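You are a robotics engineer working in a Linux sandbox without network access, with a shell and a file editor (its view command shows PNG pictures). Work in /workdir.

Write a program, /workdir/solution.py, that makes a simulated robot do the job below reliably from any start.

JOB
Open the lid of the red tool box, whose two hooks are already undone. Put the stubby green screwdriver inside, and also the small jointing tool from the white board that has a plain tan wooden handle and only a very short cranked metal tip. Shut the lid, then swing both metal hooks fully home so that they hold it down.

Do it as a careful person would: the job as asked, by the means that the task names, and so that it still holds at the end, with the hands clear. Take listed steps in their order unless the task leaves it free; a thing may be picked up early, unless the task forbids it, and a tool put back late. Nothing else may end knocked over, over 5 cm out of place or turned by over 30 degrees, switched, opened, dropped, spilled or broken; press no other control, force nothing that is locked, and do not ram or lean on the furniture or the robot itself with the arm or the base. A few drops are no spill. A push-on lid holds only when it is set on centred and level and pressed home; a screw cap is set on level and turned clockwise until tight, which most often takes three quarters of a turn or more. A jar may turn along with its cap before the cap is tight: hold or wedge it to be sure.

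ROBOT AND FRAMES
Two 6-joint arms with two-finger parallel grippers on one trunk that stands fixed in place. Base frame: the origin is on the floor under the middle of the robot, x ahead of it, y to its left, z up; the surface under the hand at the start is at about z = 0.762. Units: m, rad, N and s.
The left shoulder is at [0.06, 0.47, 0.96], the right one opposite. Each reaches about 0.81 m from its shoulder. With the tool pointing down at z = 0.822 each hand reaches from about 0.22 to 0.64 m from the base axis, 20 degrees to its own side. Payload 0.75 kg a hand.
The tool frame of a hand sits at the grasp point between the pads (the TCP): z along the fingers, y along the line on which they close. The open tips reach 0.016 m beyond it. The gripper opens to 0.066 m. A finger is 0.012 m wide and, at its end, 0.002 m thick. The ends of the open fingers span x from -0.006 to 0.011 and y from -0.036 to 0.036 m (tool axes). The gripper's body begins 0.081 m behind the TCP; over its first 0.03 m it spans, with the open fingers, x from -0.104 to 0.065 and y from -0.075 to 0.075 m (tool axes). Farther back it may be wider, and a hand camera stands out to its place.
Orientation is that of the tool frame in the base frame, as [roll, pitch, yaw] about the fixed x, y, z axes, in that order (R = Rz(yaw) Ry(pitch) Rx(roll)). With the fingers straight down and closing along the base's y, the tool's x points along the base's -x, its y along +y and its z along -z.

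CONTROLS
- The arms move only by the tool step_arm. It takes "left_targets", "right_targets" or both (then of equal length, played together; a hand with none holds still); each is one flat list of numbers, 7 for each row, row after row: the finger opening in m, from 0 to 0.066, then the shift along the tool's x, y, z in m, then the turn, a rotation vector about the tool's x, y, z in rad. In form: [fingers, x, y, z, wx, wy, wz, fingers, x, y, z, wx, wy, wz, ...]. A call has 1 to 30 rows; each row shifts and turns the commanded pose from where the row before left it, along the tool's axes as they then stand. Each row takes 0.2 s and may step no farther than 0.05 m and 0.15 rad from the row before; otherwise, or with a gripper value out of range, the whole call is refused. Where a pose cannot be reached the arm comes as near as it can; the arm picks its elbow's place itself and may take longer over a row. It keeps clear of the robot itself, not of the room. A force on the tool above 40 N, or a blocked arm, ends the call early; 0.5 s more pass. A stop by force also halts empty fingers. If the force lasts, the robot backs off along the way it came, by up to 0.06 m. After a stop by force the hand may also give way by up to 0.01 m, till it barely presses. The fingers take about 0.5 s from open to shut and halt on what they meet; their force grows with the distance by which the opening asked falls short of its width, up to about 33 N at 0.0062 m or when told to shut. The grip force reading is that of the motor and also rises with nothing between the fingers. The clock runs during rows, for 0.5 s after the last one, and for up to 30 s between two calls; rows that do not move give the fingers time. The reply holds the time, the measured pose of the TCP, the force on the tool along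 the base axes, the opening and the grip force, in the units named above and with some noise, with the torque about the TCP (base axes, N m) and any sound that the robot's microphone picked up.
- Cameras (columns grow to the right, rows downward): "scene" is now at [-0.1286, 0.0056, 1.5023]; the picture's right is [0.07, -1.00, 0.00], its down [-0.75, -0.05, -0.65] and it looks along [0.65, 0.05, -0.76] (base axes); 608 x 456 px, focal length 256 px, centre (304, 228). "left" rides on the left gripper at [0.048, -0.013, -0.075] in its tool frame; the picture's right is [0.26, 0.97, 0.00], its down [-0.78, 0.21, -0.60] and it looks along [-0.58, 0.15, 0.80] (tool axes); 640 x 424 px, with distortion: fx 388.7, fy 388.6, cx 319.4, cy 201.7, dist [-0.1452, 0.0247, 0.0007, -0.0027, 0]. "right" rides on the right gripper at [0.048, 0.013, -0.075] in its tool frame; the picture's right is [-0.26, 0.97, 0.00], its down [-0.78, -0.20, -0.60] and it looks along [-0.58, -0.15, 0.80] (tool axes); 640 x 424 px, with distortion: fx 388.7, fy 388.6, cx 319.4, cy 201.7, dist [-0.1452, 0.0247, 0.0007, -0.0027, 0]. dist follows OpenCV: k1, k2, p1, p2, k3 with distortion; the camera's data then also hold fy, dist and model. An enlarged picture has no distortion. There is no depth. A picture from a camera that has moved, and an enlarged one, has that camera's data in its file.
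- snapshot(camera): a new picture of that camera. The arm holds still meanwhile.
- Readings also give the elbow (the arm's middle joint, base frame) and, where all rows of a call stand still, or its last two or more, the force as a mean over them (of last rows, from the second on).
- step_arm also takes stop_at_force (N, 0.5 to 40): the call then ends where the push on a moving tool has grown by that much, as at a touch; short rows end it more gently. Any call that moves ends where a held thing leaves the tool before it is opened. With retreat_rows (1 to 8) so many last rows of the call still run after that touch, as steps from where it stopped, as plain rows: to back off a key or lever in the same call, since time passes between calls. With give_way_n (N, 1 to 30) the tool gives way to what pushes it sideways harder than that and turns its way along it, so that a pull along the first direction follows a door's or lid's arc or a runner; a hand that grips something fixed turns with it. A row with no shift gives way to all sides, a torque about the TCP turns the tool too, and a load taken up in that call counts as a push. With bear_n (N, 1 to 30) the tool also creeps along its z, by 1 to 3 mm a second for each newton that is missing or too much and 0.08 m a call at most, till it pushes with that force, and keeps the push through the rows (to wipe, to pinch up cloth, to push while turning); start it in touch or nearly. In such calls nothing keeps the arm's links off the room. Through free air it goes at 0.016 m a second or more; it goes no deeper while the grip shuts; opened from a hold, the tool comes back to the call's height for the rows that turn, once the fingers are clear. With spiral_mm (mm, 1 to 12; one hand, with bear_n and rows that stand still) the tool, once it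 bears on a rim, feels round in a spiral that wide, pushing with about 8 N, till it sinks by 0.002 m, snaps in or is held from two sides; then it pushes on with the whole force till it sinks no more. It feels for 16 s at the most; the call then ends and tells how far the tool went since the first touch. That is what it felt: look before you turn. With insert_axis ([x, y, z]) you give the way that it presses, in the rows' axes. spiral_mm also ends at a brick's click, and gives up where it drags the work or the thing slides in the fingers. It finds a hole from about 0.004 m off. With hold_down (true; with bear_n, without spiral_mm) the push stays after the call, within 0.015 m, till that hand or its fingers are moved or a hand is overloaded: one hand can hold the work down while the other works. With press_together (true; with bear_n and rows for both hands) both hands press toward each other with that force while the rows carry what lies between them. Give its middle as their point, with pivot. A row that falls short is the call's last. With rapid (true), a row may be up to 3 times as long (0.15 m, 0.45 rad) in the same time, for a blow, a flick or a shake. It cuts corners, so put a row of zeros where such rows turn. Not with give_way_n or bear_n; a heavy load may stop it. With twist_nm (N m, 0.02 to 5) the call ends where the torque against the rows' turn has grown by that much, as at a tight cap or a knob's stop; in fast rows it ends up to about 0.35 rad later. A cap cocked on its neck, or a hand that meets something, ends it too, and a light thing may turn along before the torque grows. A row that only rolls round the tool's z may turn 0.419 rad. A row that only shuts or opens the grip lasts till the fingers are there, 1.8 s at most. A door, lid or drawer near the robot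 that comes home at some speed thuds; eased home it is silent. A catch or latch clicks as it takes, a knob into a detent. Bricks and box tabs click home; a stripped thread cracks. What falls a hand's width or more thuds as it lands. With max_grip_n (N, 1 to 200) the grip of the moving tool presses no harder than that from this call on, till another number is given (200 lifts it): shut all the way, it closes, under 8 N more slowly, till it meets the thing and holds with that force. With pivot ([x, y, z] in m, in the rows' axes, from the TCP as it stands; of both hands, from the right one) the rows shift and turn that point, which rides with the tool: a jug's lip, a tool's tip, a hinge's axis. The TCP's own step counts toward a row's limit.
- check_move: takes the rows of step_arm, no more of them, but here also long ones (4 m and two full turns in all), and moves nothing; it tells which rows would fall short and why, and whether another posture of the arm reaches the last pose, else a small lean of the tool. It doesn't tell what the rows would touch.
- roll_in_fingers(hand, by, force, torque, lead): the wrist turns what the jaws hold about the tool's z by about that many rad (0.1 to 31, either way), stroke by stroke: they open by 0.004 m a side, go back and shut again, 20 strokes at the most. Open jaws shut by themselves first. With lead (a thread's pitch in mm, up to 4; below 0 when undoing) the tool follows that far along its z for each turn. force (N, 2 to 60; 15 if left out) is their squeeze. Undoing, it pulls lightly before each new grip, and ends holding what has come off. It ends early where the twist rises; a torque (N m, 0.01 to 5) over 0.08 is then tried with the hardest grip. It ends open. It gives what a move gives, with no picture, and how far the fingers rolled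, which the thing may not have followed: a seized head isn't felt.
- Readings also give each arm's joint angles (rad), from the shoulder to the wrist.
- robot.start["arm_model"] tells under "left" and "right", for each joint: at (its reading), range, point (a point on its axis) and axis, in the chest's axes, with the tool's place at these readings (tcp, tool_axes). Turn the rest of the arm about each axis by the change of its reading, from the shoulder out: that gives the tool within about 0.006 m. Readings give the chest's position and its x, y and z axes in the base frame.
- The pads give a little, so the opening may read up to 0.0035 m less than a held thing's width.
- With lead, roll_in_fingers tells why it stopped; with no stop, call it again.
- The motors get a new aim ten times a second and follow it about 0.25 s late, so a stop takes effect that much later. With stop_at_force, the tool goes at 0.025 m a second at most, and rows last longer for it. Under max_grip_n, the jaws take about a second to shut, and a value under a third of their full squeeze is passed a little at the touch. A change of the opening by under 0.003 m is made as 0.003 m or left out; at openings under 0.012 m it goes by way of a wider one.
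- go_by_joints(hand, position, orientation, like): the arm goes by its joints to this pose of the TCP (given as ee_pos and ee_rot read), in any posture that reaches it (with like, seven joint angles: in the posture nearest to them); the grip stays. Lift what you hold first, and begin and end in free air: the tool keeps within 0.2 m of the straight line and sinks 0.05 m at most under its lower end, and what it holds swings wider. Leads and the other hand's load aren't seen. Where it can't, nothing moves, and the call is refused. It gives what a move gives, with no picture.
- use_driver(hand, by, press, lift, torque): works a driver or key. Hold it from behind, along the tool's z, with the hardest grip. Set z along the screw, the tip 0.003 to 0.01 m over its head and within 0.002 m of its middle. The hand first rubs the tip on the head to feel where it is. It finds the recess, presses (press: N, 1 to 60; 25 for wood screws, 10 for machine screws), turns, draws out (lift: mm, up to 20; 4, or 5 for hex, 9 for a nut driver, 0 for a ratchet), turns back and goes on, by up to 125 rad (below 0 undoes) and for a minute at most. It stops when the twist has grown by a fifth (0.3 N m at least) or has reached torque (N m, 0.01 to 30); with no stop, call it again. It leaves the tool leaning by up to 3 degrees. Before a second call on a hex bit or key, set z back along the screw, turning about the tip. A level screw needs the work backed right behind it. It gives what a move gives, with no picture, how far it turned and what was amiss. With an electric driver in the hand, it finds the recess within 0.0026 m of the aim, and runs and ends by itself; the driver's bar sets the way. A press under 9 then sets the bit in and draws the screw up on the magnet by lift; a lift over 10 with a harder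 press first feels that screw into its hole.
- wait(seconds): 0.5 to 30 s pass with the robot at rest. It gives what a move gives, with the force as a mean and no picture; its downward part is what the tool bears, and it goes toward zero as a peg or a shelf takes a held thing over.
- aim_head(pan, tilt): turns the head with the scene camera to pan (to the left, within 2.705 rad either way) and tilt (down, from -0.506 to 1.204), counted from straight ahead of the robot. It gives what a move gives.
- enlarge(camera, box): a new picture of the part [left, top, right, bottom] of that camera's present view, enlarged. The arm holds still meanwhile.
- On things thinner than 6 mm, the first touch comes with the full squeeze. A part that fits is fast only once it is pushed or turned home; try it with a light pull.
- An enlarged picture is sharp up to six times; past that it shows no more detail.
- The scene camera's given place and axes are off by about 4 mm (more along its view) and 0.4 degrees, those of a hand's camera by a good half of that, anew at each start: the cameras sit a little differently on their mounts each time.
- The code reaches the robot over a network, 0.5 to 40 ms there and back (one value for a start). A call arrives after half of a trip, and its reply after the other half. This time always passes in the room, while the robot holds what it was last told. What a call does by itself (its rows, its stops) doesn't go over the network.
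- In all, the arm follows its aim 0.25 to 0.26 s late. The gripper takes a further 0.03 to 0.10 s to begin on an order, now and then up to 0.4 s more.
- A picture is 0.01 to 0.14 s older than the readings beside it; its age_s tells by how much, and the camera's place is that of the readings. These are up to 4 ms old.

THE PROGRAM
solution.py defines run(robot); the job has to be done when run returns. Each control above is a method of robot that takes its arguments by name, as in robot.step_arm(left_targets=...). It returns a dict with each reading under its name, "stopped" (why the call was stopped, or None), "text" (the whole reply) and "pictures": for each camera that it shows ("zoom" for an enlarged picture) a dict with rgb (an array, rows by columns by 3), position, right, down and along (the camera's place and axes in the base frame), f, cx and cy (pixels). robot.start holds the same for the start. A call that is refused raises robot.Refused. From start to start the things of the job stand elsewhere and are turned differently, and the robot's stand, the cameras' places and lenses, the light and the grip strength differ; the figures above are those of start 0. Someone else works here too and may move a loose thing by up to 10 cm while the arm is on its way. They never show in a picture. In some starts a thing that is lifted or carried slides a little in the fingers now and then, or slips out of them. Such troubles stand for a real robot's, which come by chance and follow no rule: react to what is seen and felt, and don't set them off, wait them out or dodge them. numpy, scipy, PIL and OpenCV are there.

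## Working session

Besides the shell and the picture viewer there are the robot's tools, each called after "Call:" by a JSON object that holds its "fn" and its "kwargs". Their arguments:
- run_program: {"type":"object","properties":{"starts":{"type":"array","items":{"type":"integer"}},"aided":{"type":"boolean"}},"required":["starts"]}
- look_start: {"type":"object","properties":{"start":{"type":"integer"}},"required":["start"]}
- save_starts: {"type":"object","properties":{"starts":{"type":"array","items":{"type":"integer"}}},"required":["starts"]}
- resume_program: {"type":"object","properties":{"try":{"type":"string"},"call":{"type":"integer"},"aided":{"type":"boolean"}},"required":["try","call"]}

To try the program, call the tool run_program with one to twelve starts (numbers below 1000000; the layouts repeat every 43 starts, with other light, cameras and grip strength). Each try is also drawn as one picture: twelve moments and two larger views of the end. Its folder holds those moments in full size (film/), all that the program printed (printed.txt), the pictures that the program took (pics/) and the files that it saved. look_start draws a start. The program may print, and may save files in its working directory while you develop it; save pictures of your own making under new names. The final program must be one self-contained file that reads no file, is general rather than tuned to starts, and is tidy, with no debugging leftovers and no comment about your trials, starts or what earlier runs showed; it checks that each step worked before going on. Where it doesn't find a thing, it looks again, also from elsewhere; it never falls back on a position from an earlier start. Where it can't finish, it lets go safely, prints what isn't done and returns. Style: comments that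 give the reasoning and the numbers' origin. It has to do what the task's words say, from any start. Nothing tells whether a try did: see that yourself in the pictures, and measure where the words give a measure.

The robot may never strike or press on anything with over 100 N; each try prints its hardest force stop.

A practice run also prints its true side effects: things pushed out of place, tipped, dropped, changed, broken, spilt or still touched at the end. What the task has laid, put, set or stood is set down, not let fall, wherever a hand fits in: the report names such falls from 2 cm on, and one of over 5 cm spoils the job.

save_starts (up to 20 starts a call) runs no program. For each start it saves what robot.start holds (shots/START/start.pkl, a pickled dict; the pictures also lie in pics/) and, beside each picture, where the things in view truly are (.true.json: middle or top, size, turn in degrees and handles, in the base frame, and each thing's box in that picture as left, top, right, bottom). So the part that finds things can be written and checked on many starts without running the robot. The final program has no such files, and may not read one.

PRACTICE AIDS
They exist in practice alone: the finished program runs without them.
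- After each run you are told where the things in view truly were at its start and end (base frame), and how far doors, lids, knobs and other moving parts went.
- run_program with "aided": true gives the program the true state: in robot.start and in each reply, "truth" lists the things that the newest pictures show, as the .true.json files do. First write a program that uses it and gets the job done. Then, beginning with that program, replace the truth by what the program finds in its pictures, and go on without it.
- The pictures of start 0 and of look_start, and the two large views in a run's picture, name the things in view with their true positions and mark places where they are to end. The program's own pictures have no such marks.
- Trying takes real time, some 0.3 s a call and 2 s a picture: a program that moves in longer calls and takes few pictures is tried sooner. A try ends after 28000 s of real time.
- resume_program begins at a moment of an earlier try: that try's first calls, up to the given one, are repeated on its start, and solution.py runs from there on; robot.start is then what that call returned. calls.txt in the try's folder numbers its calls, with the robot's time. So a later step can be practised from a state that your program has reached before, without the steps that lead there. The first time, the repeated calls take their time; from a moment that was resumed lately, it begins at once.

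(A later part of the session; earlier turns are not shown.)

```bash
cd /workdir; cat src/b_plans.py
```

```text
# ---------------------------------------------------------------- ways to do each step
# Each planner lays out a family of hand paths and lets best_plan choose.  The small costs
# prefer upright, central holds where reach and clearance leave the choice.
FLIPS = (0, np.pi)
BAR_OPENING = 0.04                 # leaves 14 mm on either side of the handle's bar
HOOK_OPENING = 0.05                # keeps the idle finger clear of the hook and its pin
RELAY = np.radians(27)             # lid angle at which a finger fits well under its edge


def plan_handle(box, room, first, last, sides):
    """Hold the lid's handle while the lid goes from one angle to another.

    The round bar rolls between the pads, so the hand need not turn as far as the lid does.
    The path: standing off, the swing, standing off.
    """
    lean, pitch0, pitch1, flip, along = grid(degrees(-50, 50, 10), degrees(-40, 40, 10),
                                             degrees(-30, 50, 10), FLIPS, (-0.025, 0, 0.025))
    along = along * (1 + 0.5 * (along * lean < -0.005))    # tips that lean inward miss the posts
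    t = np.linspace(0, 1, 3 + int(abs(last - first) / 0.3))
    angles = first + t * (last - first)
    pitch = pitch0[:, None] + t * (pitch1 - pitch0)[:, None]
    swing = (box @ lid_pose(angles) @ shift(BAR_Z * Z) @ slide(1, along)[:, None] @ turn(1, pitch)
             @ (turn(0, lean) @ DOWN @ turn(2, flip + np.pi / 2) @ slide(2, 0.002))[:, None])
    off = slide(2, -0.07)
    cost = 0.002 * np.abs(pitch1 - pitch0) + 0.002 * (pitch0 ** 2 + pitch1 ** 2 + lean ** 2)
    openings = [BAR_OPENING] * 2 + [2 * BAR_R] * (len(t) - 2) + [BAR_OPENING] * 2
    scenes = [room + box_solids(box, a, handle=False) for a in np.r_[first, angles, last]]
    return best_plan(chain(swing[:, 0] @ off, swing, swing[:, -1] @ off),
                     cost + 0.02 * np.abs(along), openings, scenes, sides)


def plan_fork(box, room, holder, side):
    """Carry the lid between RELAY and wide open with the open fingers astride its front wall.

    holder is the other arm, which has the lid's handle at the lower end of this swing.
    The path: standing off, the swing upward, standing off.  The swing's second pose is 12 mm
    higher than its first, where the lower finger just bears the lid.
    """
    lean, lag0, lag1, flip, along, deeper = grid(
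        degrees(-50, 50, 10), degrees(-10, 30, 10), degrees(10, 50, 10), FLIPS,
        (-0.165, -0.14, -0.075, -0.04, 0, 0.04, 0.075, 0.14, 0.165), (0, 0.012, 0.024))
    t = np.r_[0, 0.045, np.linspace(0, 1, 7)[1:]]
    angles = RELAY + t * (LID_OPEN - RELAY)
    lag = lag0[:, None] + t * (lag1 - lag0)[:, None]
    astride = (shift([HALF_W, 0, (RIM + LID_TOP) / 2]) @ slide(0, -np.outer(deeper, t))
               @ slide(1, along)[:, None] @ turn(1, lag + np.pi / 2)
               @ (turn(0, lean) @ DOWN @ turn(2, flip + np.pi / 2) @ slide(2, 0.02))[:, None])
    # Past upright the lid rests on the outer finger, which has to reach 15 mm over its edge.
    tips = place(astride[:, -1], [TIP + Y * OPEN / 2, TIP - Y * OPEN / 2]) - HINGE
    overlap = (np.hypot(HALF_W - HINGE[0], LID_TOP - RIM)
               - np.hypot(tips[..., 0], tips[..., 2]).max(1))
    cost = 0.002 * (lag0 ** 2 + lag1 ** 2 + lean ** 2) + 2 * np.maximum(0.015 - overlap, 0)
    swing, off = box @ lid_pose(angles) @ astride, slide(2, -0.07)
    scenes = [room + box_solids(box, a) for a in np.r_[RELAY, angles, LID_OPEN]]
    scenes[:3] = [solids + holder for solids in scenes[:3]]
    return best_plan(chain(swing[:, 0] @ off, swing, swing[:, -1] @ off), cost, [OPEN] * 10,
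                     scenes, [side])


def plan_lid(box, room):
    """Plans for the handle and, where one hand can't follow it all the way, for the fork."""
    alone = plan_handle(box, room, 0, LID_OPEN, (LEFT, RIGHT))
    options = [(merit(alone), alone, None)]
    for side in (LEFT, RIGHT) if merit(alone) < 0.008 else ():
        handle = plan_handle(box, room, 0, RELAY, [side])
        if handle:
            holder = arm_solids(side, joints(side, handle.path[-2])[0])
            fork = plan_fork(box, room, holder, -side)
            options.append((min(merit(handle), merit(fork)), handle, fork))
    return max(options, key=lambda option: option[0])


def plan_hook(box, room, end):
    """Push a hook's tab along its arc with one finger tip, from undone to home.

    The path: standing off, a finger's width outside the tab, the arc.  The solid tab is kept
    12 mm ahead of the tip throughout, so that no other part of the hand meets it much sooner.
    """
    lean, tilt, roll, finger, proud = grid(degrees(-30, 80, 10), degrees(-30, 50, 8),
                                           degrees(0, 340, 20), (-1, 1), (0.018, 0.022))
    angles = np.linspace(HOOK_UNDONE + 0.25, 0, 5)
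    tips = place(hook_pose(end, angles), [[0, end * 0.016, 0.052]])[:, 0]
    hand = turn(0, -end * lean) @ turn(1, tilt) @ DOWN @ turn(2, roll)
    arc = (box @ shift(tips) @ (slide(0, proud) @ hand
                                @ shift(-TIP - np.outer(finger, Y) * HOOK_OPENING / 2))[:, None])
    # The tip pushes best with its end or its flat pad; either should face along the arc,
    # most of all at the start, where the arc climbs steeply.
    way = hook_pose(end, np.array([HOOK_UNDONE, 0]))[:, :3, 1] * -end
    facing = np.hypot(np.maximum(hand[:, :3, 2] @ way.T, 0),
                      np.maximum(-finger[:, None] * hand[:, :3, 1] @ way.T, 0))
    cost = 0.02 * (1 - facing.min(1)) + 0.5 * (proud - 0.018) + 0.002 * lean ** 2
    low, high = HOOK_PARTS[3] * [1, end, 1]
    fixed = room + box_solids(box, 0, hooks=False)
    scenes = [fixed + [block(box @ hook_pose(end, a), low, high)]
              for a in np.r_[HOOK_UNDONE, np.minimum(angles - 0.23, HOOK_UNDONE)]]
    return best_plan(chain(arc[:, 0] @ slide(2, -0.07), arc), cost, [HOOK_OPENING] * 6, scenes)


def plan_picks(tool, pose, room, site=0):
    """Ways to take a lying tool by its handle, the best one for each lean of each hand.

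    The finger tips go a few millimetres past the handle's axis, if possible at the site wished
    (-1 to 1 along the handle).  They open 11 mm a side: enough for the aim's error, and narrow
    enough for tools that lie beside.  Close to a wall they open less, so that the hand can lean
    away from it without one finger digging into the ground.
    The path: standing off with the camera on the tool, above it, at it, lifted.
    """
    pose = on_bench(*pose[:2, 3], yaw_of(pose), pose[2, 3])
    under = block(pose, (-0.07, -0.07, -0.2), (0.07, 0.07, -tool.radius), 3)
    plans = []
    for gap, rolls, dips in ((0.011, degrees(-14, 14, 7), tool.radius - np.array([0.005, 0.008])),
                             (0.006, degrees(-32, 32, 8), [0.004])):
        skew, roll, along, dip = grid(degrees(-20, 20, 10), rolls,
                                      np.array([-0.5, -0.2, 0, 0.2, 0.5]) * tool.half, dips)
        for side, pitch, flip in itertools.product(NAME, degrees(-60, 60, 10), FLIPS):
            hold = (pose @ slide(0, along) @ turn(2, skew) @ turn(0, roll) @ slide(2, -dip)
                    @ turn(1, pitch) @ DOWN @ turn(2, flip) @ shift(-TIP))
            over = slide(2, 0.04) @ hold
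            cost = (0.004 * pitch ** 2 + 0.015 * roll ** 2 + 0.03 * skew ** 2 + max(dips) - dip
                    + 0.1 * np.abs(along - site * tool.half) * (1 + 2 * abs(site)) + (0.011 - gap))
            paths = chain(over @ shift([0.02, 0, -0.05]), over, hold, slide(2, 0.07) @ hold)
            plans += best_plans(paths, cost, [2 * (tool.radius + gap)] * 4, [room + [under]] * 4,
                                [side])
        if max(map(merit, plans), default=-1) > 0.005:
            break
    return sorted(plans, key=merit, reverse=True)


def grasp_of(pose, hand):
    """The hand's pose in the tool's frame, once the closing pads have squared the tool up."""
    held = inv(pose) @ hand
    skew = np.arctan(-held[0, 1] / held[1, 1])
    along = place(held, [TIP])[0, 0]
    return slide(0, along) @ turn(2, -skew) @ slide(0, -along) @ held


def plan_put(tool, grasp, box, room, side):
    """Lay a tool on the floor of the open box; grasp is the hand's pose in the tool's frame.

    The path runs from the floor up to above the rim.
    """
    # Where the hand can't lean as it did at the pick, the tool is set down on one end, with
    # its middle at most 2 cm higher than it will lie.
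    slants = np.array([0, -0.5, 0.5, -1, 1]) * 0.024 / (tool.half + 0.016)
    x, y, yaw, slant, roll, aslant = grid(
        np.linspace(-0.04, 0.04, 5), np.linspace(-0.14, 0.14, 11), degrees(0, 345, 15),
        slants, degrees(-12, 12, 12), (0, 0.6))
    rest = lying(tool, np.array([0, 0, 0, 0, grasp[2, 2] > 0]))
    closing = (rest @ grasp)[:3, 1]        # roll counts from where this line is level
    laid = turn(2, yaw) @ turn(1, slant) @ turn(0, roll - np.arctan(closing[2] / closing[1])) @ rest
    balls = tool_balls(tool, np.eye(4))
    height = WALL + 0.002 - (place(laid, balls[:, :3])[..., 2] - balls[:, 3]).min(1)
    down = box @ shift(np.c_[x, y, height]) @ laid @ grasp
    way = Z - aslant[:, None] * down[:, :3, 2] * [1, 1, 0]
    cost = 0.3 * (height - WALL - 0.002 - tool.radius) + 0.01 * (slant ** 2 + roll ** 2)
    solids = [slab(TABLE, 3)] + room + box_solids(box, LID_OPEN)
    return best_plan(chain(*(shift(up * way) @ down for up in (0, 0.05, 0.1, 0.15))),
                     cost + 0.002 * aslant + 0.005 * np.abs(y), [2 * tool.radius + 0.018] * 4,
                     [solids] * 4, [side], tool_balls(tool, inv(grasp)))


def plan_stow(tool, pose, box, room, site=0, enough=0.012):
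    """The merit of the best pick that also lets the hand lay the tool in the box, and that pick.

    What a pick would lack even with no box there is not counted against the box's place.
    """
    excused = 0.012 - min(max(map(merit, plan_picks(tool, pose, room, site)), default=0), 0.012)
    best, failed = (-1, None), []
    for pick in plan_picks(tool, pose, room + box_solids(box, LID_OPEN), site):
        if best[0] >= min(pick.merit + excused, enough):
            break
        if any(pick.side == other.side and apart(pick.path[2], other.path[2])[1] < 0.4
               for other in failed):
            continue
        put = plan_put(tool, grasp_of(pose, pick.path[2]), box, room, pick.side)
        if put:
            best = max(best, (min(pick.merit + excused, put.merit), pick), key=lambda b: b[0])
        else:
            failed.append(pick)
    return best


def plan_slide(first, last, lid, room):
    """Slide the box from one pose to another, squeezed between the shut hands' tips.

    Returns a plan for each end.  The path: standing off, the way with the box, standing off.
    """
    boxes = np.array([between(first, last, t) for t in np.linspace(0, 1, 4)])
    scenes = [room + box_solids(box, lid) for box in boxes[[0, 0, 1, 2, 3, 3]]]
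    lean, swing, roll, height = grid(degrees(15, 75, 10), degrees(-60, 60, 15),
                                     degrees(0, 270, 90), (0.1,) if lid else (0.1, 0.135))
    options = []
    for across in (0, -0.035, 0.035, -0.065, 0.065):     # the tips have to face each other
        plans = {}
        for end in (-1, 1):
            tips = np.c_[0 * lean + across, 0 * lean + end * (HALF_L + 0.012), height]
            hand = (shift(tips) @ turn(2, swing) @ turn(0, -end * lean) @ DOWN @ turn(2, roll)
                    @ shift(-TIP))
            way = boxes @ hand[:, None]
            off = shift([0, 0, 0.04]) @ way @ slide(2, -0.02)
            cost = 0.004 * ((lean - 1.0) ** 2 + swing ** 2) + 0.03 * abs(across)
            side = LEFT if end * first[1, 1] > 0 else RIGHT
            plans[end] = best_plan(chain(off[:, 0], way, off[:, -1]), cost, [0] * 6, scenes, [side])
        options.append((min(map(merit, plans.values())), plans))
    return max(options, key=lambda option: option[0])


def plan_view(target, distance, wish, side, mount, near, solids):
    """Put a hand's camera so that it sees the target, if possible along the direction wished.

    mount is the camera's pose on the hand; near are joint angles not to stray far from.
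    """
    heading, tilt, roll, farther = grid(degrees(0, 340, 20), degrees(5, 65, 10),
                                        degrees(0, 340, 20), (1, 1.25))
    camera = (shift(target) @ turn(2, heading) @ turn(1, np.pi - tilt) @ turn(2, roll)
              @ slide(2, -distance * farther))
    sight = camera[:, :3, 2]
    hand = camera @ turn(0, 0.15) @ inv(mount)     # low in the picture the fingers are wider apart
    cost = (0.05 * (1 - sight @ unit(wish)) + 0.01 * (farther - 1)
            + 0.001 * ((joints(side, hand)[0] - near) ** 2).sum(1))
    cost += hidden(np.asarray(target) + 0.02 * Z, camera[:, :3, 3], solids) * 0.05
    padded = [(into, half + 0.015, weight) for into, half, weight in solids]
    return best_plan(hand[:, None], cost, [OPEN], [padded], [side])


def plan_travel(side, start, goal, opening, solids, load=None):
    """Joint angles along a short free way between two postures, or None.

    The straight way competes with random detours over two corners, mostly upward.  A way keeps
    25 mm clear, less near an end that is itself closer to something.  A load is carried low and
    not beyond its way's ends, where the bench may end too.
    """
    def tips(q):
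        return tool_pose(side, q)[..., :3, 3]

    def free(ways):
        far = np.linalg.norm(tips(ways)[..., None, :] - ends, axis=-1)
        wanted = np.minimum((gaps - 0.002 + 0.15 * far).min(-1), 0.025)
        return (clearance(*arm_balls(side, ways, opening, load), solids) > wanted).all(-1)

    ends = tips([start, goal])
    gaps = clearance(*arm_balls(side, [start, goal], opening, load), solids)
    random, count = np.random.default_rng(0), 2000
    shares = np.c_[random.choice([0, 0.3], count), random.choice([0.7, 1], count)][..., None]
    detours = random.normal([0, -0.5, 0.1, 0, 0, 0], [0.4, 0.4, 0.5, 0.5, 0.4, 0.3], (count, 2, 6))
    corners = start + shares * (goal - start) + np.linspace(0, 1, count)[:, None, None] * detours
    same, spare = joints(side, tool_pose(side, corners))
    usable = (spare.min(1) > 0) & (np.abs(same - corners).max((1, 2)) < 1e-4)
    usable[0] = True
    corners = np.array([[start, *pair, goal] for pair in corners[usable]])
    ways = interp1d(range(4), corners, axis=1)(np.linspace(0, 3, 145))
    coarse = ways[:, ::8]
    track = tips(coarse)
    cost = (np.linalg.norm(np.diff(track, axis=1), axis=2).sum(1)
            + 0.2 * np.linalg.norm(np.diff(corners, axis=1), axis=2).sum(1))
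    if load is not None:
        cost += np.abs(track - np.clip(track, ends.min(0), ends.max(0))).max(1) @ [3, 10, 3]
    for batch in np.array_split(np.argsort(cost), 1 + len(cost) // 20):
        for way in ways[batch[free(coarse[batch])]]:
            if free(way):
                return way
    return None
```

```bash
cd /workdir; cat src/d_arm.py src/e_things.py
```

```text
# ---------------------------------------------------------------- moving the arms
FAST, SLOW = 0.028, 0.008          # metres a row: through free air, and near or at things
# Dragging the box takes about 10 N a hand; a harder squeeze brings the reading near the 40 N stop.
CLAMP = dict(bear_n=10, press_together=True)


class Halted(Trouble):
    """The robot ended a move early."""


class Arm:
    """One arm, moved in true joint angles.

    A soft joint with friction comes to rest short of its command, and lower.  So the command
    leads the wanted angle by that much, on whichever side the joint last moved to.
    """

    def __init__(self, side, estimate, start):
        self.side, self.name, self.estimate = side, NAME[side], estimate
        self.opening, self.load = OPEN, None
        self.pulling = np.zeros(6)         # -1 to 1: where in its play each joint's command lies
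        self.read(start)
        self.planned = self.motors         # what the present command should give in free air
        self.mount = inv(self.pose) @ Picture(start["pictures"][self.name], side, None).given

    def read(self, reply):
        T = shift(reply[self.name + "_ee_pos"])
        T[:3, :3] = Rotation.from_euler("xyz", reply[self.name + "_ee_rot"]).as_matrix()
        self.motors = joints(self.side, T)[0]
        self.width = reply[self.name + "_grip_width"]

    @property
    def q(self):
        return self.motors + self.estimate.offsets(self.side)

    @property
    def pose(self):
        return tool_pose(self.side, self.q)

    @property
    def aim(self):
        return tool_pose(self.side, self.planned + self.estimate.offsets(self.side))

    def command(self):
        """The commanded pose.  Play and sag were measured on free moves in many postures."""
        heading = turn(2, -self.side * self.planned[0]) @ shift(-shoulder(self.side))
        lever = np.dot([1 / 2, 1 / 3, 1 / 6], [(heading @ T)[0, 3]      # of the arm's weight
                                                for T in links(self.side, self.planned)])
        play = np.array([0.0033, 0.010 + 0.026 * abs(lever), 0.0075, 0.0032, 0.0044, 0.0033])
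        sag = np.array([0, 0.068 * lever, 0.0055, 0, 0, 0])
        return tool_pose(self.side, self.planned + play * self.pulling - sag)

    def rows(self, way):
        """Rows for step_arm that lead through these motor angles."""
        rows = []
        for motors in way:
            before = self.command()
            turned = np.clip((motors - self.planned) / 0.001, -0.7, 0.7)
            self.pulling, self.planned = np.clip(self.pulling + turned, -1, 1), motors
            rows += [self.opening, *twist(inv(before) @ self.command())]
        return [float(value) for value in rows]

    def along(self, poses):
        """True joint angles along straight lines from where the hand is meant to be."""
        poses = [self.aim, *np.reshape(poses, (-1, 4, 4))]
        line = [between(a, b, t) for a, b in zip(poses, poses[1:]) for t in np.linspace(0, 1, 6)]
        return joints(self.side, np.array(line))[0]


class Arms(dict):
    """Both arms by side, and the moves that they make alone or together."""

    def __init__(self, robot, estimate):
        super().__init__({side: Arm(side, estimate, robot.start) for side in NAME})
        self.robot = robot

    def call(self, rows, **options):
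        try:
            reply = self.robot.step_arm(**{NAME[side] + "_targets": rows[side] for side in rows},
                                        **options)
        except self.robot.Refused as refusal:
            raise Trouble(f"a move was refused: {refusal}") from refusal
        for arm in self.values():
            arm.read(reply)
        if reply["stopped"]:
            for side in rows:
                self[side].planned, self[side].pulling = self[side].motors, np.zeros(6)
            raise Halted(str(reply["stopped"]))

    def play(self, ways, pace, pressing=False, ease=0, **options):
        """Moves arms along their true joint angles, in step, at about this pace.

        Afterward a hand's lag is taken to last, so that the next move makes up for it, unless
        the hand is pressing on something.  The last bit, as long as ease, goes at a quarter pace.
        """
        ways = {side: np.r_[[self[side].planned], way - self[side].estimate.offsets(side)]
                for side, way in ways.items()}
        effort = 0
        for side, way in ways.items():
            poses = tool_pose(side, way)
            steps = np.array([apart(a, b) for a, b in zip(poses, poses[1:])])
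            effort = np.maximum(effort, np.c_[steps, np.abs(np.diff(way, axis=0))].dot(
                np.diag([1] + [0.25] * 7)).max(1))
        done = np.r_[0, np.cumsum(effort + 1e-9)]
        done += 3 * np.maximum(done - max(done[-1] - ease, 0), 0)
        marks = np.linspace(0, done[-1], max(4, 2 + int(done[-1] / pace)))[1:]
        for part in np.array_split(marks, 1 + len(marks) // 30):
            self.call({side: self[side].rows(interp1d(done, way, axis=0)(part))
                       for side, way in ways.items()}, **options)
        for side in () if pressing else ways:
            self[side].planned = self[side].motors

    def move(self, side, poses, pace=SLOW, pressing=False, ease=0):
        self.play({side: self[side].along(poses)}, pace, pressing, ease)

    def follow(self, side, path, pace=SLOW, ease=0):
        """Goes along a path from where the hand has got to on it."""
        nearest = np.linalg.norm(path[:, :3, 3] - self[side].pose[:3, 3], axis=1).argmin()
        self.move(side, path[min(nearest + 1, len(path) - 1):], pace, ease=ease)

    def settle(self, side, pose, within=0.002):
        """Goes to a pose nearby, and corrects what is left.  Returns the distance left."""
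        for _ in range(3):
            self.move(side, pose)
            left = apart(self[side].pose, pose)[0]
            if left < within or left > 0.012:      # that far off, something is in the way
                break
        return left

    def lower(self, side, poses, pace=SLOW):
        """Goes down along poses.  A hand that comes to rest on something sooner eases off there."""
        arm, pose = self[side], poses[-1]
        self.move(side, poses, pace, pressing=True, ease=0.008)
        short = arm.pose[2, 3] - pose[2, 3]
        note("lower", ((arm.pose[:3, 3] - pose[:3, 3]) * 1000).round(1))
        if short > 0.003:
            self.move(side, slide(2, short) @ pose)
        elif apart(arm.pose, pose)[0] > 0.002:
            arm.planned = arm.motors
            self.move(side, pose)

    def clamp(self):
        """Lets the shut hands creep toward each other, for 2 s, onto what stands between them."""
        self.call({side: [0] * 7 * 10 for side in self}, **CLAMP)
        for arm in self.values():
            arm.planned = arm.motors

    def carry(self, moves):
        """Takes what is clamped through these rigid moves."""
        self.play({side: arm.along(moves @ arm.aim) for side, arm in self.items()}, SLOW / 2,
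                  pressing=True, **CLAMP)

    def unclamp(self):
        leftward = unit((self[LEFT].pose - self[RIGHT].pose)[:3, 3] * [1, 1, 0])
        for arm in self.values():
            arm.planned = arm.motors
        for out, up in ((0.02, 0), (0, 0.04)):
            self.play({side: arm.along(shift(up * Z - side * out * leftward) @ arm.pose)
                       for side, arm in self.items()}, SLOW)

    def grip(self, side, opening, force=200):
        self[side].opening = opening
        self.call({side: [opening, 0, 0, 0, 0, 0, 0]}, max_grip_n=force)
        return self[side].width

    def open(self, side, opening):
        if self[side].opening != opening:
            self.grip(side, opening)


# ---------------------------------------------------------------- the other things on the bench
def search_tin(picture, around=None):
    """The best match for the tin's outline, as (score, place): anywhere, or around a place."""
    a = degrees(0, 350, 10)
    rim = np.c_[TIN_R * np.cos(a), TIN_R * np.sin(a), 0 * a + TIN_TOP]
    if around is None:
        x, y = grid(np.arange(0.26, 0.62, 0.007), np.arange(-0.55, 0.55, 0.007))
    else:
        x, y = grid(*(middle + np.linspace(-0.015, 0.015, 21) for middle in around))
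    feet = np.c_[x, y, 0 * x][:, None]
    across = TIN_R * unit(np.cross(feet - picture.eye, Z))
    heights = np.outer(np.linspace(TABLE + 0.02, TIN_TOP - 0.02, 9), Z)
    flanks = np.concatenate([feet + across + heights, feet - across + heights], 1)
    maps = picture.edge_maps(2 if around is None else 1)
    score = (picture.edge_strength(maps, feet + rim, unit(np.cross(Z, rim))).mean(1)
             + picture.edge_strength(maps, flanks, Z).mean(1)) / 2
    return score.max(), feet[score.argmax(), 0, :2]


def bench_edge(picture, solids):
    """The x of the bench's near edge: the farthest long line across it, else the robot's deck."""
    maps = picture.edge_maps(1)
    y = np.arange(-0.4, 0.7, 0.005)
    for x in np.arange(0.36, 0.22, -0.003):
        points = np.c_[0 * y + x, y, 0 * y + TABLE]
        points = points[(clearance(points[:, None], 0.05, solids) > 0) & picture.shows(points)]
        if len(points) > 20 and np.median(picture.edge_strength(maps, points, Y)) > 0.55:
            break
    return x


# The parts of a tool's likeness.  There are two flanks, up to three bands of skin and up to two
# pieces of metal.  BEYOND is where the metal would go on if it were a longer tool's.
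BEYOND, BUTT, FLANK, SKIN, METAL = 0, 1, 2, 4, 7


def tool_rings(tool):
    """A tool as rings: centre, axis, radius, the normal's share along and across, and the part."""
    rings = []
    for a, b in zip(np.array(tool.outline), np.array(tool.outline[1:])):
        way, count = unit(b - a), int(np.ceil(np.linalg.norm(b - a) / (0.15 * tool.half)))
        rings += [(x, 0, 0, *X, r, -way[1], way[0], BUTT if x < -0.85 * tool.half else FLANK)
                  for x, r in a + np.outer(np.arange(count) + 0.5, b - a) / count]
    pieces = list(enumerate(zip(np.array(tool.metal), np.array(tool.metal[1:])), METAL))
    for part, (a, b) in pieces + [(BEYOND, pieces[-1][1])]:
        rings += [(*(a + t * (b - a)), 0, *unit(b - a), 0, METAL_R, 0, 1, part)
                  for t in ((1.2, 1.35, 1.5) if part == BEYOND else np.linspace(0.2, 0.92, 5))]
    return np.hsplit(np.array(rings), [3, 6, 7, 8, 9])


def likeness(parts):
    """One score, 0 to 1, from those of the parts (first axis).  The weakest count most."""
    parts[BEYOND] = 1 - parts[BEYOND]
    return (np.maximum(parts, 0.01) ** -2).mean(0) ** -0.5


class ToolSearch:
    """Looks for a tool in a picture, within a radius of a point and at that point's height.

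    The picture is redrawn as from above, a millimetre to the pixel.  Slopes are those of the
    brightness's logarithm, so that they are alike in light and in shade.
    """
    PIXEL = 0.001

    def __init__(self, picture, tool, middle, radius):
        self.tool, self.middle, self.radius = tool, middle, radius
        self.top = picture.from_above(middle, radius + 2 * tool.half + 0.06, self.PIXEL)
        tone = cv2.GaussianBlur(np.log(np.float32(self.top.rgb) + 15), (0, 0), 0.7)
        gx, gy = (cv2.Sobel(tone, -1, *d) / 8 for d in ((1, 0), (0, 1)))
        xx, xy, yy = ((a * b).mean(2) for a, b in ((gx, gx), (gx, gy), (gy, gy)))
        ways = np.float32([(np.cos(a), np.sin(a)) for a in degrees(0, 165, 15)])
        slopes = [np.sqrt(np.abs(xx * c * c + 2 * xy * c * s + yy * s * s)) for c, s in ways]
        edges = []
        for k, way in enumerate(ways):     # an edge is steeper than what lies beside it
            beside = sum(cv2.warpAffine(slopes[k], np.c_[np.eye(2), step * way], xx.shape[::-1])
                         for step in (-2.5, 2.5))
            sharp = np.maximum(slopes[k] - slopes[k - 6] - 0.45 * beside, 0)
            edges.append(sharp / (sharp + 0.015))
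        if tool is SCREWDRIVER:
            # Green ends and a grey middle.  The lamps are blue and orange, so green is told
            # against the mean of red and blue.  Amid the box's paint the light itself may be red.
            red, green, blue = np.moveaxis(cv2.blur(tone, (3, 3)), 2, 0)
            cast = np.clip(1.5 * cv2.blur(red - green, (60, 60)) - 0.4, 0, 0.5)
            ends, waist = (np.minimum(green - (r + blue) / 2 - 0.08, green - r + 0.15) / 0.12
                            for r in (red - cast, red))
            skin = [np.clip(ends, 0, 1), np.clip(1 - waist, 0, 1)]
        else:
            # Shaded across, as it is round, and plain along, where the others are speckled.
            soft = [cv2.blur(slope, (5, 5)) for slope in slopes]
            skin = [soft[k] / (soft[k] + 0.01) / (1 + (soft[k - 6] / 0.012) ** 2) for k in range(12)]
        # What speaks for the tool at each pixel, with edges allowed to lie 1 or 2 pixels off.
        # What isn't in sight counts about as much as a chance match.
        self.maps = {}
        for slack in (1, 2):
            disc = cv2.getStructuringElement(cv2.MORPH_ELLIPSE, (2 * slack + 1,) * 2)
            maps = [cv2.blur(cv2.dilate(edge, disc), (3, 3)) for edge in edges] + skin
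            self.maps[slack] = np.where(self.top.free > 0.99, maps, np.float32(0.3))

    def probes(self, states):
        """Where each state is looked up, as (map, row, column), and each part's weights."""
        tool, top, poses = self.tool, self.top, lying(self.tool, states)
        centre, axis, radius, along, across, part = tool_rings(tool)
        sight = unit(centre - place(inv(poses), [top.eye]))
        ahead = (sight * axis).sum(-1, keepdims=True)
        away = unit(sight - ahead * axis)
        side = np.cross(axis, away)
        # The outline lies where the surface's normal is square to the line of sight.
        cos = np.clip(-along * ahead / (across * np.sqrt(1 - ahead ** 2)), -1, 1)
        radials = [cos * away + s * np.sqrt(1 - cos ** 2) * side for s in (-1, 1)]
        points = [centre + radius * radial for radial in radials]
        ways = [np.cross(along * axis + across * radial, sight) for radial in radials]
        parts = [part[:, 0], part[:, 0] + (part[:, 0] == FLANK)]
        body = (radius[:, 0] > 0.7 * tool.radius) & (np.abs(centre[:, 0]) < 0.045)
        band = np.digitize(centre[body, 0], (-0.019, 0.015)) * (tool is SCREWDRIVER)
        for s in (-0.55, 0, 0.55):
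            points.append((centre + radius * (s * side - np.sqrt(1 - s * s) * away))[:, body])
            ways.append(0 * points[-1] + X)
            parts.append(SKIN + band)
        uv, normal = top.normals(place(poses, np.hstack(points)),
                                 np.hstack(ways) @ np.swapaxes(poses[:, :3, :3], 1, 2))
        layers, skin = direction_bins(normal), np.s_[:, 2 * len(centre):]
        layers[skin] = 12 + (np.tile(band % 2, 3) if tool is SCREWDRIVER else layers[skin])
        u, v = np.moveaxis(np.clip(np.rint(uv).astype(int), 0, len(top.rgb) - 1), -1, 0)
        weights = np.hstack(parts) == np.unique(np.hstack(parts))[:, None]
        return (layers, v, u), np.float32(weights / weights.sum(1, keepdims=True))

    def matches(self, yaws, overs, count=1):
        """The best few matches as (score, state), the best first.  Tries every third pixel."""
        yaw, over = grid(yaws, overs)
        states = np.c_[np.tile(self.middle, (len(yaw), 1)), yaw, over]
        probes, weights = self.probes(states)
        n, found = int(self.radius / self.PIXEL), []
        for state, *own in zip(states, *probes):
            values = [self.maps[2][k, v - n:v + n:3, u - n:u + n:3] for k, v, u in zip(*own)]
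            scores = likeness(np.tensordot(weights, values, 1))
            v, u = np.unravel_index(scores.argmax(), scores.shape)
            found.append((scores.max(), state + self.PIXEL * np.r_[3 * u - n, n - 3 * v, 0, 0, 0]))
        best = []
        for _, state in best_first(found):
            if all(np.linalg.norm((state - other) * [1, 1, 1, 0.05, 1]) > 0.02 for other in best):
                best.append(state)
        return best_first(self.refine(state) for state in best[:count])

    def refine(self, state):
        """Improves a match by a random search that narrows in rounds."""
        random = np.random.default_rng(0)
        states = state[None]
        for slack, spread in ((2, 1), (2, 0.6), (1, 0.4), (1, 0.2)):
            steps = spread * random.normal(size=(150, 5)) * [0.002, 0.002, 0, 0.04, 0]
            states = np.r_[states, np.resize(states, steps.shape) + steps]
            probes, weights = self.probes(states)
            scores = likeness(weights @ self.maps[slack][probes].T)
            states = states[np.argsort(-scores)[:10]]
        return scores.max(), states[0]


def best_first(options):
    return sorted(options, key=lambda option: -option[0])
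```

```bash
cd /workdir; sed -n 1,330p src/f_job.py
```

```text
# ---------------------------------------------------------------- the job
SLIDE, LID, ENDS = "slide", "lid", (-1, 1)         # pieces of work are named by these, by a tool or by a hook's end
Held = namedtuple("Held", "tool side grasp way_back opening")
# A tool in full sight scores over SURE; other tools, edges and shadows seldom reach LIKELY.
LIKELY, SURE = 0.46, 0.52


class Unseen(Trouble):
    """No camera can be brought to a place."""


def holds(tool, width):
    """Whether the fingers stand as they do on a tool's handle, which tapers."""
    return -0.009 < width - 2 * tool.radius < 0.006


def nearest_first(places, point):
    return sorted(places, key=lambda entry: np.linalg.norm(entry[0][:2] - point[:2]))


class Job:
    def __init__(self, robot):
        self.robot = robot
        self.estimate = Estimate()
        self.arms = Arms(robot, self.estimate)
        self.overview = Picture(robot.start["pictures"]["scene"], HEAD, None)
        self.home = None                   # where the box belongs
        self.last_seen = None              # where it stood, unless the hands have slid it since
        self.tin = self.edge = None
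        self.calibrated = False
        self.lid = 0
        self.places = {}                   # of the tools outside the box, as last seen
        self.lost = {}                     # where those were last whose place isn't known
        self.misses = dict.fromkeys(TOOLS, 0)
        self.stowed = {}                   # of those laid in it, in its frame
        self.held = None
        self.pushes = dict.fromkeys(ENDS, 0)
        self.hooked = set()
        self.way_out = []                  # the moves that take the hands safely off their work

    @property
    def box(self):
        return self.estimate.box

    # ------------------------------------------------------------ what is in the way
    def room(self, weight=1, but=None):
        """The solids beside the box.  The weight is for when a hand is to come close to them."""
        tin = [] if self.tin is None else tin_solids(self.tin, weight)
        tools = [tool_solid(tool, pose) for tool, pose in self.places.items() if tool is not but]
        return BODY + tin + tools + [slab(TABLE, weight)]

    def room_for(self, tool, box):
        """What a hand that stows a tool has to mind."""
        return self.room(3, tool) + [tool_solid(t, box @ pose) for t, pose in self.stowed.items()]

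    def obstacles(self, side):
        """All that a travelling arm keeps off.  The clutter on the board is under 70 mm high."""
        box = [] if self.home is None else box_solids(self.box, self.lid)
        return self.room() + [slab(TABLE + 0.07)] + box + arm_solids(-side, self.arms[-side].q)

    # ------------------------------------------------------------ getting about
    def travel(self, side, pose):
        arm = self.arms[side]
        way = plan_travel(side, arm.q, joints(side, pose)[0], arm.opening, self.obstacles(side),
                          arm.load)
        if way is None:
            raise Trouble(f"the {arm.name} arm finds no free way")
        self.arms.play({side: way}, FAST)

    def park(self, *sides):
        """Takes hands up and aside, out of the scene camera's sight of the bench."""
        for side in sides or NAME:
            rest = shift([0.28, -0.55 * side, 1.16]) @ DOWN
            if apart(self.arms[side].pose, rest)[0] > 0.05:
                self.travel(side, rest)

    def approach(self, side, path, opening):
        """Goes to the first pose of a path at the box and looks.  Returns the path, corrected."""
        before = self.box
        self.arms.open(side, opening)
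        self.travel(side, path[0])
        self.check_box(self.look(side))
        if apart(before, self.box)[0] > 0.015:
            raise Trouble("the box has been moved")
        return self.box @ inv(before) @ path

    def letting_go(self, side, opening, path):
        return [partial(self.arms.open, side, opening),
                partial(self.arms.follow, side, path, 2 * SLOW)]

    def leave(self, way_out=None):
        """Takes the hands off their work.  If that is interrupted, a further call goes on."""
        self.way_out = way_out or self.way_out
        while self.way_out:
            self.way_out[0]()
            del self.way_out[0]

    # ------------------------------------------------------------ looking
    def develop(self, data, camera):
        picture = Picture(data, camera, self.arms[camera].motors if camera else None)
        picture.pose = self.estimate.camera(picture)
        balls = [arm_balls(side, arm.q, arm.width, arm.load) for side, arm in self.arms.items()]
        picture.mask(*(np.concatenate(part) for part in zip(*balls)))
        return picture

    def look(self, side):
        return self.develop(self.robot.snapshot(camera=NAME[side])["pictures"][NAME[side]], side)

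    def zoom(self, point, radius):
        """The scene camera's enlarged picture of what lies within this radius of a point."""
        size = np.array(self.overview.rgb.shape[1::-1])
        half = radius * self.overview.focal[0] / np.linalg.norm(point - self.overview.eye)
        half = np.minimum(half * size / size[1], size / 2)
        middle = np.clip(self.overview.pixels(np.asarray(point)), half, size - half)
        frame = [int(round(value)) for value in np.r_[middle - half, middle + half]]
        return self.develop(self.robot.enlarge(camera="scene", box=frame)["pictures"]["zoom"], HEAD)

    def view(self, side, target, distance, wish=-Z, near=None):
        """Takes a hand's camera to see a point, and looks."""
        arm = self.arms[side]
        plan = plan_view(target, distance, wish, side, arm.mount, arm.q if near is None else near,
                         self.obstacles(side))
        if not plan:
            raise Unseen(f"the {arm.name} camera can't be brought to look")
        self.arms.open(side, OPEN)
        self.travel(side, plan.path[0])
        return self.look(side)

    def side_for(self, point):
        """The arm on a point's side; the other one makes way."""
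        side = LEFT if point[1] > 0 else RIGHT
        self.park(-side)
        return side

    def learn(self, picture):
        tin = [] if self.tin is None else tin_solids(self.tin)
        return self.estimate.learn(picture, self.lid, BODY[:1] + tin)

    def check_box(self, picture):
        """Refines the box's pose from a hand's picture, or else from the scene camera's."""
        if not self.learn(picture) and not self.learn(self.zoom(self.box[:3, 3] + 0.1 * Z, 0.27)):
            raise Trouble("the box is not where it was")

    def survey(self):
        """Finds out where the box and the tin stand, and whether the box is open."""
        self.park()
        self.find_box()
        self.find_tin()
        if self.home is None:
            self.find_front()
            self.home = self.box
        elif self.last_seen is not None and apart(self.last_seen, self.box)[0] > 0.025:
            self.home = self.box @ inv(self.last_seen) @ self.home     # someone else has moved it
        self.last_seen = self.box

    def find_box(self):
        if self.home is not None:
            picture = self.zoom(self.box[:3, 3] + 0.1 * Z, 0.29)
            self.lid = lid_seen(picture, self.box)
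            self.estimate.loosen_box(0.004)
            if self.learn(picture):
                return
        picture = self.zoom([0.42, 0, TABLE + 0.1], 0.4)
        _, x, y, yaw, self.lid = max((*search_box(picture, angle), angle)
                                     for angle in ((0,) if self.home is None else (0, LID_OPEN)))
        before = self.box
        if self.home is not None and not self.lid and np.cos(yaw - yaw_of(before)) < 0:
            yaw += np.pi
        self.estimate.set_box(on_bench(x, y, yaw), 0.01)
        if not self.learn(picture):
            self.estimate.set_box(before, 0.01)
            raise Trouble("the tool box is not to be seen")

    def find_front(self):
        """Turns the box's frame so that its x points to the side with the hooks."""
        self.estimate.x[2] += np.pi * (self.box[0, 0] > 0)
        picture = self.zoom(place(self.box, [[HALF_W, 0, 0.1]])[0], 0.17)
        self.learn(picture)
        scores = [hook_scores(picture, self.box, end) for end in ENDS]
        note("front", [(float(s.max().round(2)), float(np.median(s).round(2)), int(s.argmax() - 10)) for s in scores])
        self.estimate.x[2] -= np.pi * (np.mean([s.max() - np.median(s) for s in scores]) < 0.12)

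    def find_tin(self):
        """Finds the tin, the one tall thing beside the box, and the bench's near edge."""
        picture = self.zoom([0.42, 0.1, TABLE + 0.1], 0.4)
        score, tin = search_tin(picture, search_tin(picture)[1])
        if self.tin is None or score > 0.7:        # else the open lid hides it
            self.tin = tin
        self.edge = self.edge or bench_edge(picture, box_solids(self.box, self.lid) + tin_solids(tin))
        note("tin", score, tin, self.edge)

    def calibrate(self):
        """Shows the box to each hand's camera from two postures, to learn that arm's offsets."""
        for side in NAME:
            middle = self.box[:3, 3] + 0.1 * Z
            inward = unit((middle - shoulder(side)) * [1, 1, 0])
            for wish in (0.7 * inward - Z, 0.5 * np.cross(inward, Z) * side - 0.2 * inward - Z):
                self.check_box(self.view(side, middle - 0.04 * inward, 0.33, wish))
            self.park(side)
        self.calibrated = True

    # ------------------------------------------------------------ the lid
    def take_handle(self, side, path):
        path = self.approach(side, path, BAR_OPENING)
        self.way_out[:0] = self.letting_go(side, BAR_OPENING, path[1::-1])
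        self.arms.move(side, between(path[0], path[1], 0.6))
        self.arms.settle(side, path[1])
        if not 0.005 < self.arms.grip(side, 0, 20) < 0.017:
            raise Trouble("the fingers missed the lid's handle")
        return path

    def lowering(self, side, path):
        """The moves that ease the lid home by its handle and let go; path begins where it is held."""
        return [partial(self.arms.follow, side, path[:-1], ease=0.025),
                *self.letting_go(side, BAR_OPENING, path[-2:])]

    def raising(self, side, swing):
        """The moves that carry the lid to wide open on the forked fingers and draw them off."""
        return [partial(self.arms.follow, side, swing[2:-1], ease=0.015),
                partial(self.arms.follow, side, swing[-2:], 2 * SLOW)]

    def lid_plans(self):
        """Plans for the handle and the fork, with their paths in the box's frame."""
        ease, *plans = plan_lid(self.box, self.room())
        if ease < -0.5:
            raise Trouble("the lid is out of reach")
        return [plan and plan._replace(path=inv(self.box) @ plan.path) for plan in plans]

    def open_lid(self):
        handle, fork = self.lid_plans()
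        path = self.take_handle(handle.side, self.box @ handle.path)
        self.way_out = self.lowering(handle.side, path[-2::-1])
        self.arms.move(handle.side, path[2:-1], ease=0 if fork else 0.015)
        self.estimate.loosen_box(0.002)
        way_out = self.letting_go(handle.side, BAR_OPENING, path[-2:])
        if fork:
            self.lid = RELAY
            self.arms.settle(handle.side, path[-2], 0.003)
            swing = self.approach(fork.side, self.box @ fork.path, OPEN)
            self.way_out[:0] = self.letting_go(fork.side, OPEN, swing[2::-1])
            self.arms.move(fork.side, between(swing[0], swing[1], 0.4))
            self.arms.move(fork.side, swing[1:3])
            way_out += [partial(self.park, handle.side), *self.raising(fork.side, swing)]
        self.leave(way_out)
        self.lid = LID_OPEN

    def shut_lid(self):
        handle, fork = self.lid_plans()
        way_out = []
        if fork:
            swing = self.approach(fork.side, self.box @ fork.path[::-1], OPEN)[::-1]
            self.way_out = self.raising(fork.side, swing)
            self.arms.move(fork.side, between(swing[-1], swing[-2], 0.4))
            self.arms.move(fork.side, swing[-2:1:-1])
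            self.arms.settle(fork.side, swing[2], 0.003)
            self.lid = RELAY
            self.estimate.loosen_box(0.002)
            way_out = [partial(self.arms.follow, fork.side, swing[2::-1]),
                       partial(self.park, fork.side)]
        path = self.take_handle(handle.side, self.box @ handle.path[::-1])
        self.leave(way_out + self.lowering(handle.side, path[1:]))
        self.lid = 0

    # ------------------------------------------------------------ the tools
    def sweep(self, tool):
        """Pictures of all places where a tool may lie, each with a middle and a radius to search.

        The scene camera comes first.  Then the hands look, beginning where the tool was last, or
        else where the box hides the board from the scene camera.
        """
        low = (TABLE + BOARD_TOP) / 2 + tool.radius
        on_tin = np.r_[self.tin, TIN_TOP + tool.radius]
        sight = self.box[:3, 3] + LID_TOP * Z - self.overview.eye
        hint = self.lost.get(tool, self.overview.eye + sight * (low - self.overview.eye[2]) / sight[2])
        tiles = [(np.array([0.52, y, low]), 0.28) for y in (-0.4, 0, 0.4)]
        spots = [(point, 0.17) for point in
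                 np.array(grid((0.31, 0.49, 0.67), np.linspace(-0.6, 0.6, 7), [low])).T]
        inside = place(self.box, [(0, y, WALL + tool.radius) for y in (-0.1, 0.1)])
        spots += [(point, 0.12) for point in inside if self.lid]
        self.park()
        for middle, radius in [(on_tin, TIN_R)] * (tool is SCREWDRIVER) + nearest_first(tiles, hint):
            yield self.zoom(middle, radius + 0.04), middle, radius
        for middle, radius in nearest_first(spots + [(on_tin, TIN_R)], hint):
            with suppress(Unseen):
                yield self.view(self.side_for(middle), middle, 0.36), middle, radius

    def find(self, tool):
        """A tool's pose, or None.  A likely match is checked at once, doubtful ones at the end."""
        doubtful = []
        for picture, middle, radius in self.sweep(tool):
            search = ToolSearch(picture, tool, middle, radius)
            for score, state in search.matches(degrees(0, 355, 5), tool.overs, 3):
                note("  match", picture.camera, round(float(score), 2), state)
                if score > LIKELY:
                    score, pose = self.confirm(tool, picture.eye, state)
                    if score > SURE:
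                        return pose
                doubtful.append((score, picture.eye, state))
        checked = best_first(self.confirm(tool, *match[1:]) for match in best_first(doubtful)[:4])
        return checked[0][1] if checked and checked[0][0] > LIKELY else None

    def confirm(self, tool, eye, state):
        """Looks at a match from another side.  Returns its score and its pose.

        The two lines of sight cross at the tool, which tells what it lies on.
        """
        first = unit(state[:3] - eye)
        aside = unit(first * [1, 1, 0] + 1e-6)
        try:
            picture = self.view(self.side_for(state[:3]), state[:3], 0.26, -Z - 0.5 * aside)
        except Unseen:
            return 0, None
        search = ToolSearch(picture, tool, state[:3], 0.04)
        score, state = search.matches(state[3] + degrees(-20, 20, 5), tool.overs, 2)[0]
        second = unit(state[:3] - picture.eye)
        reach = np.linalg.lstsq(np.c_[second, -first], eye - picture.eye, rcond=None)[0][0]
        # The crossing errs by a few millimetres, mostly upward, and tells little where the lines
        # are nearly parallel.
        height = picture.eye[2] + reach * second[2] if first @ second < 0.96 else state[2]
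        state[:3] += second * (self.rest_height(tool, state, height) - state[2]) / second[2]
        note("  confirm", round(float(score), 2), state, round(height, 4), np.degrees(np.arccos(first @ second)).round())
        return score, lying(tool, state)

    def rest_height(self, tool, point, height):
        """The height of a tool's axis: on the level that fits a measured height, if one does."""
        ground = TABLE + WALL * self.in_box(point)
        levels = np.array([ground, BOARD_TOP, TIN_TOP]) + tool.radius
        level = levels[levels < height + 0.006].max(initial=levels[0])
```

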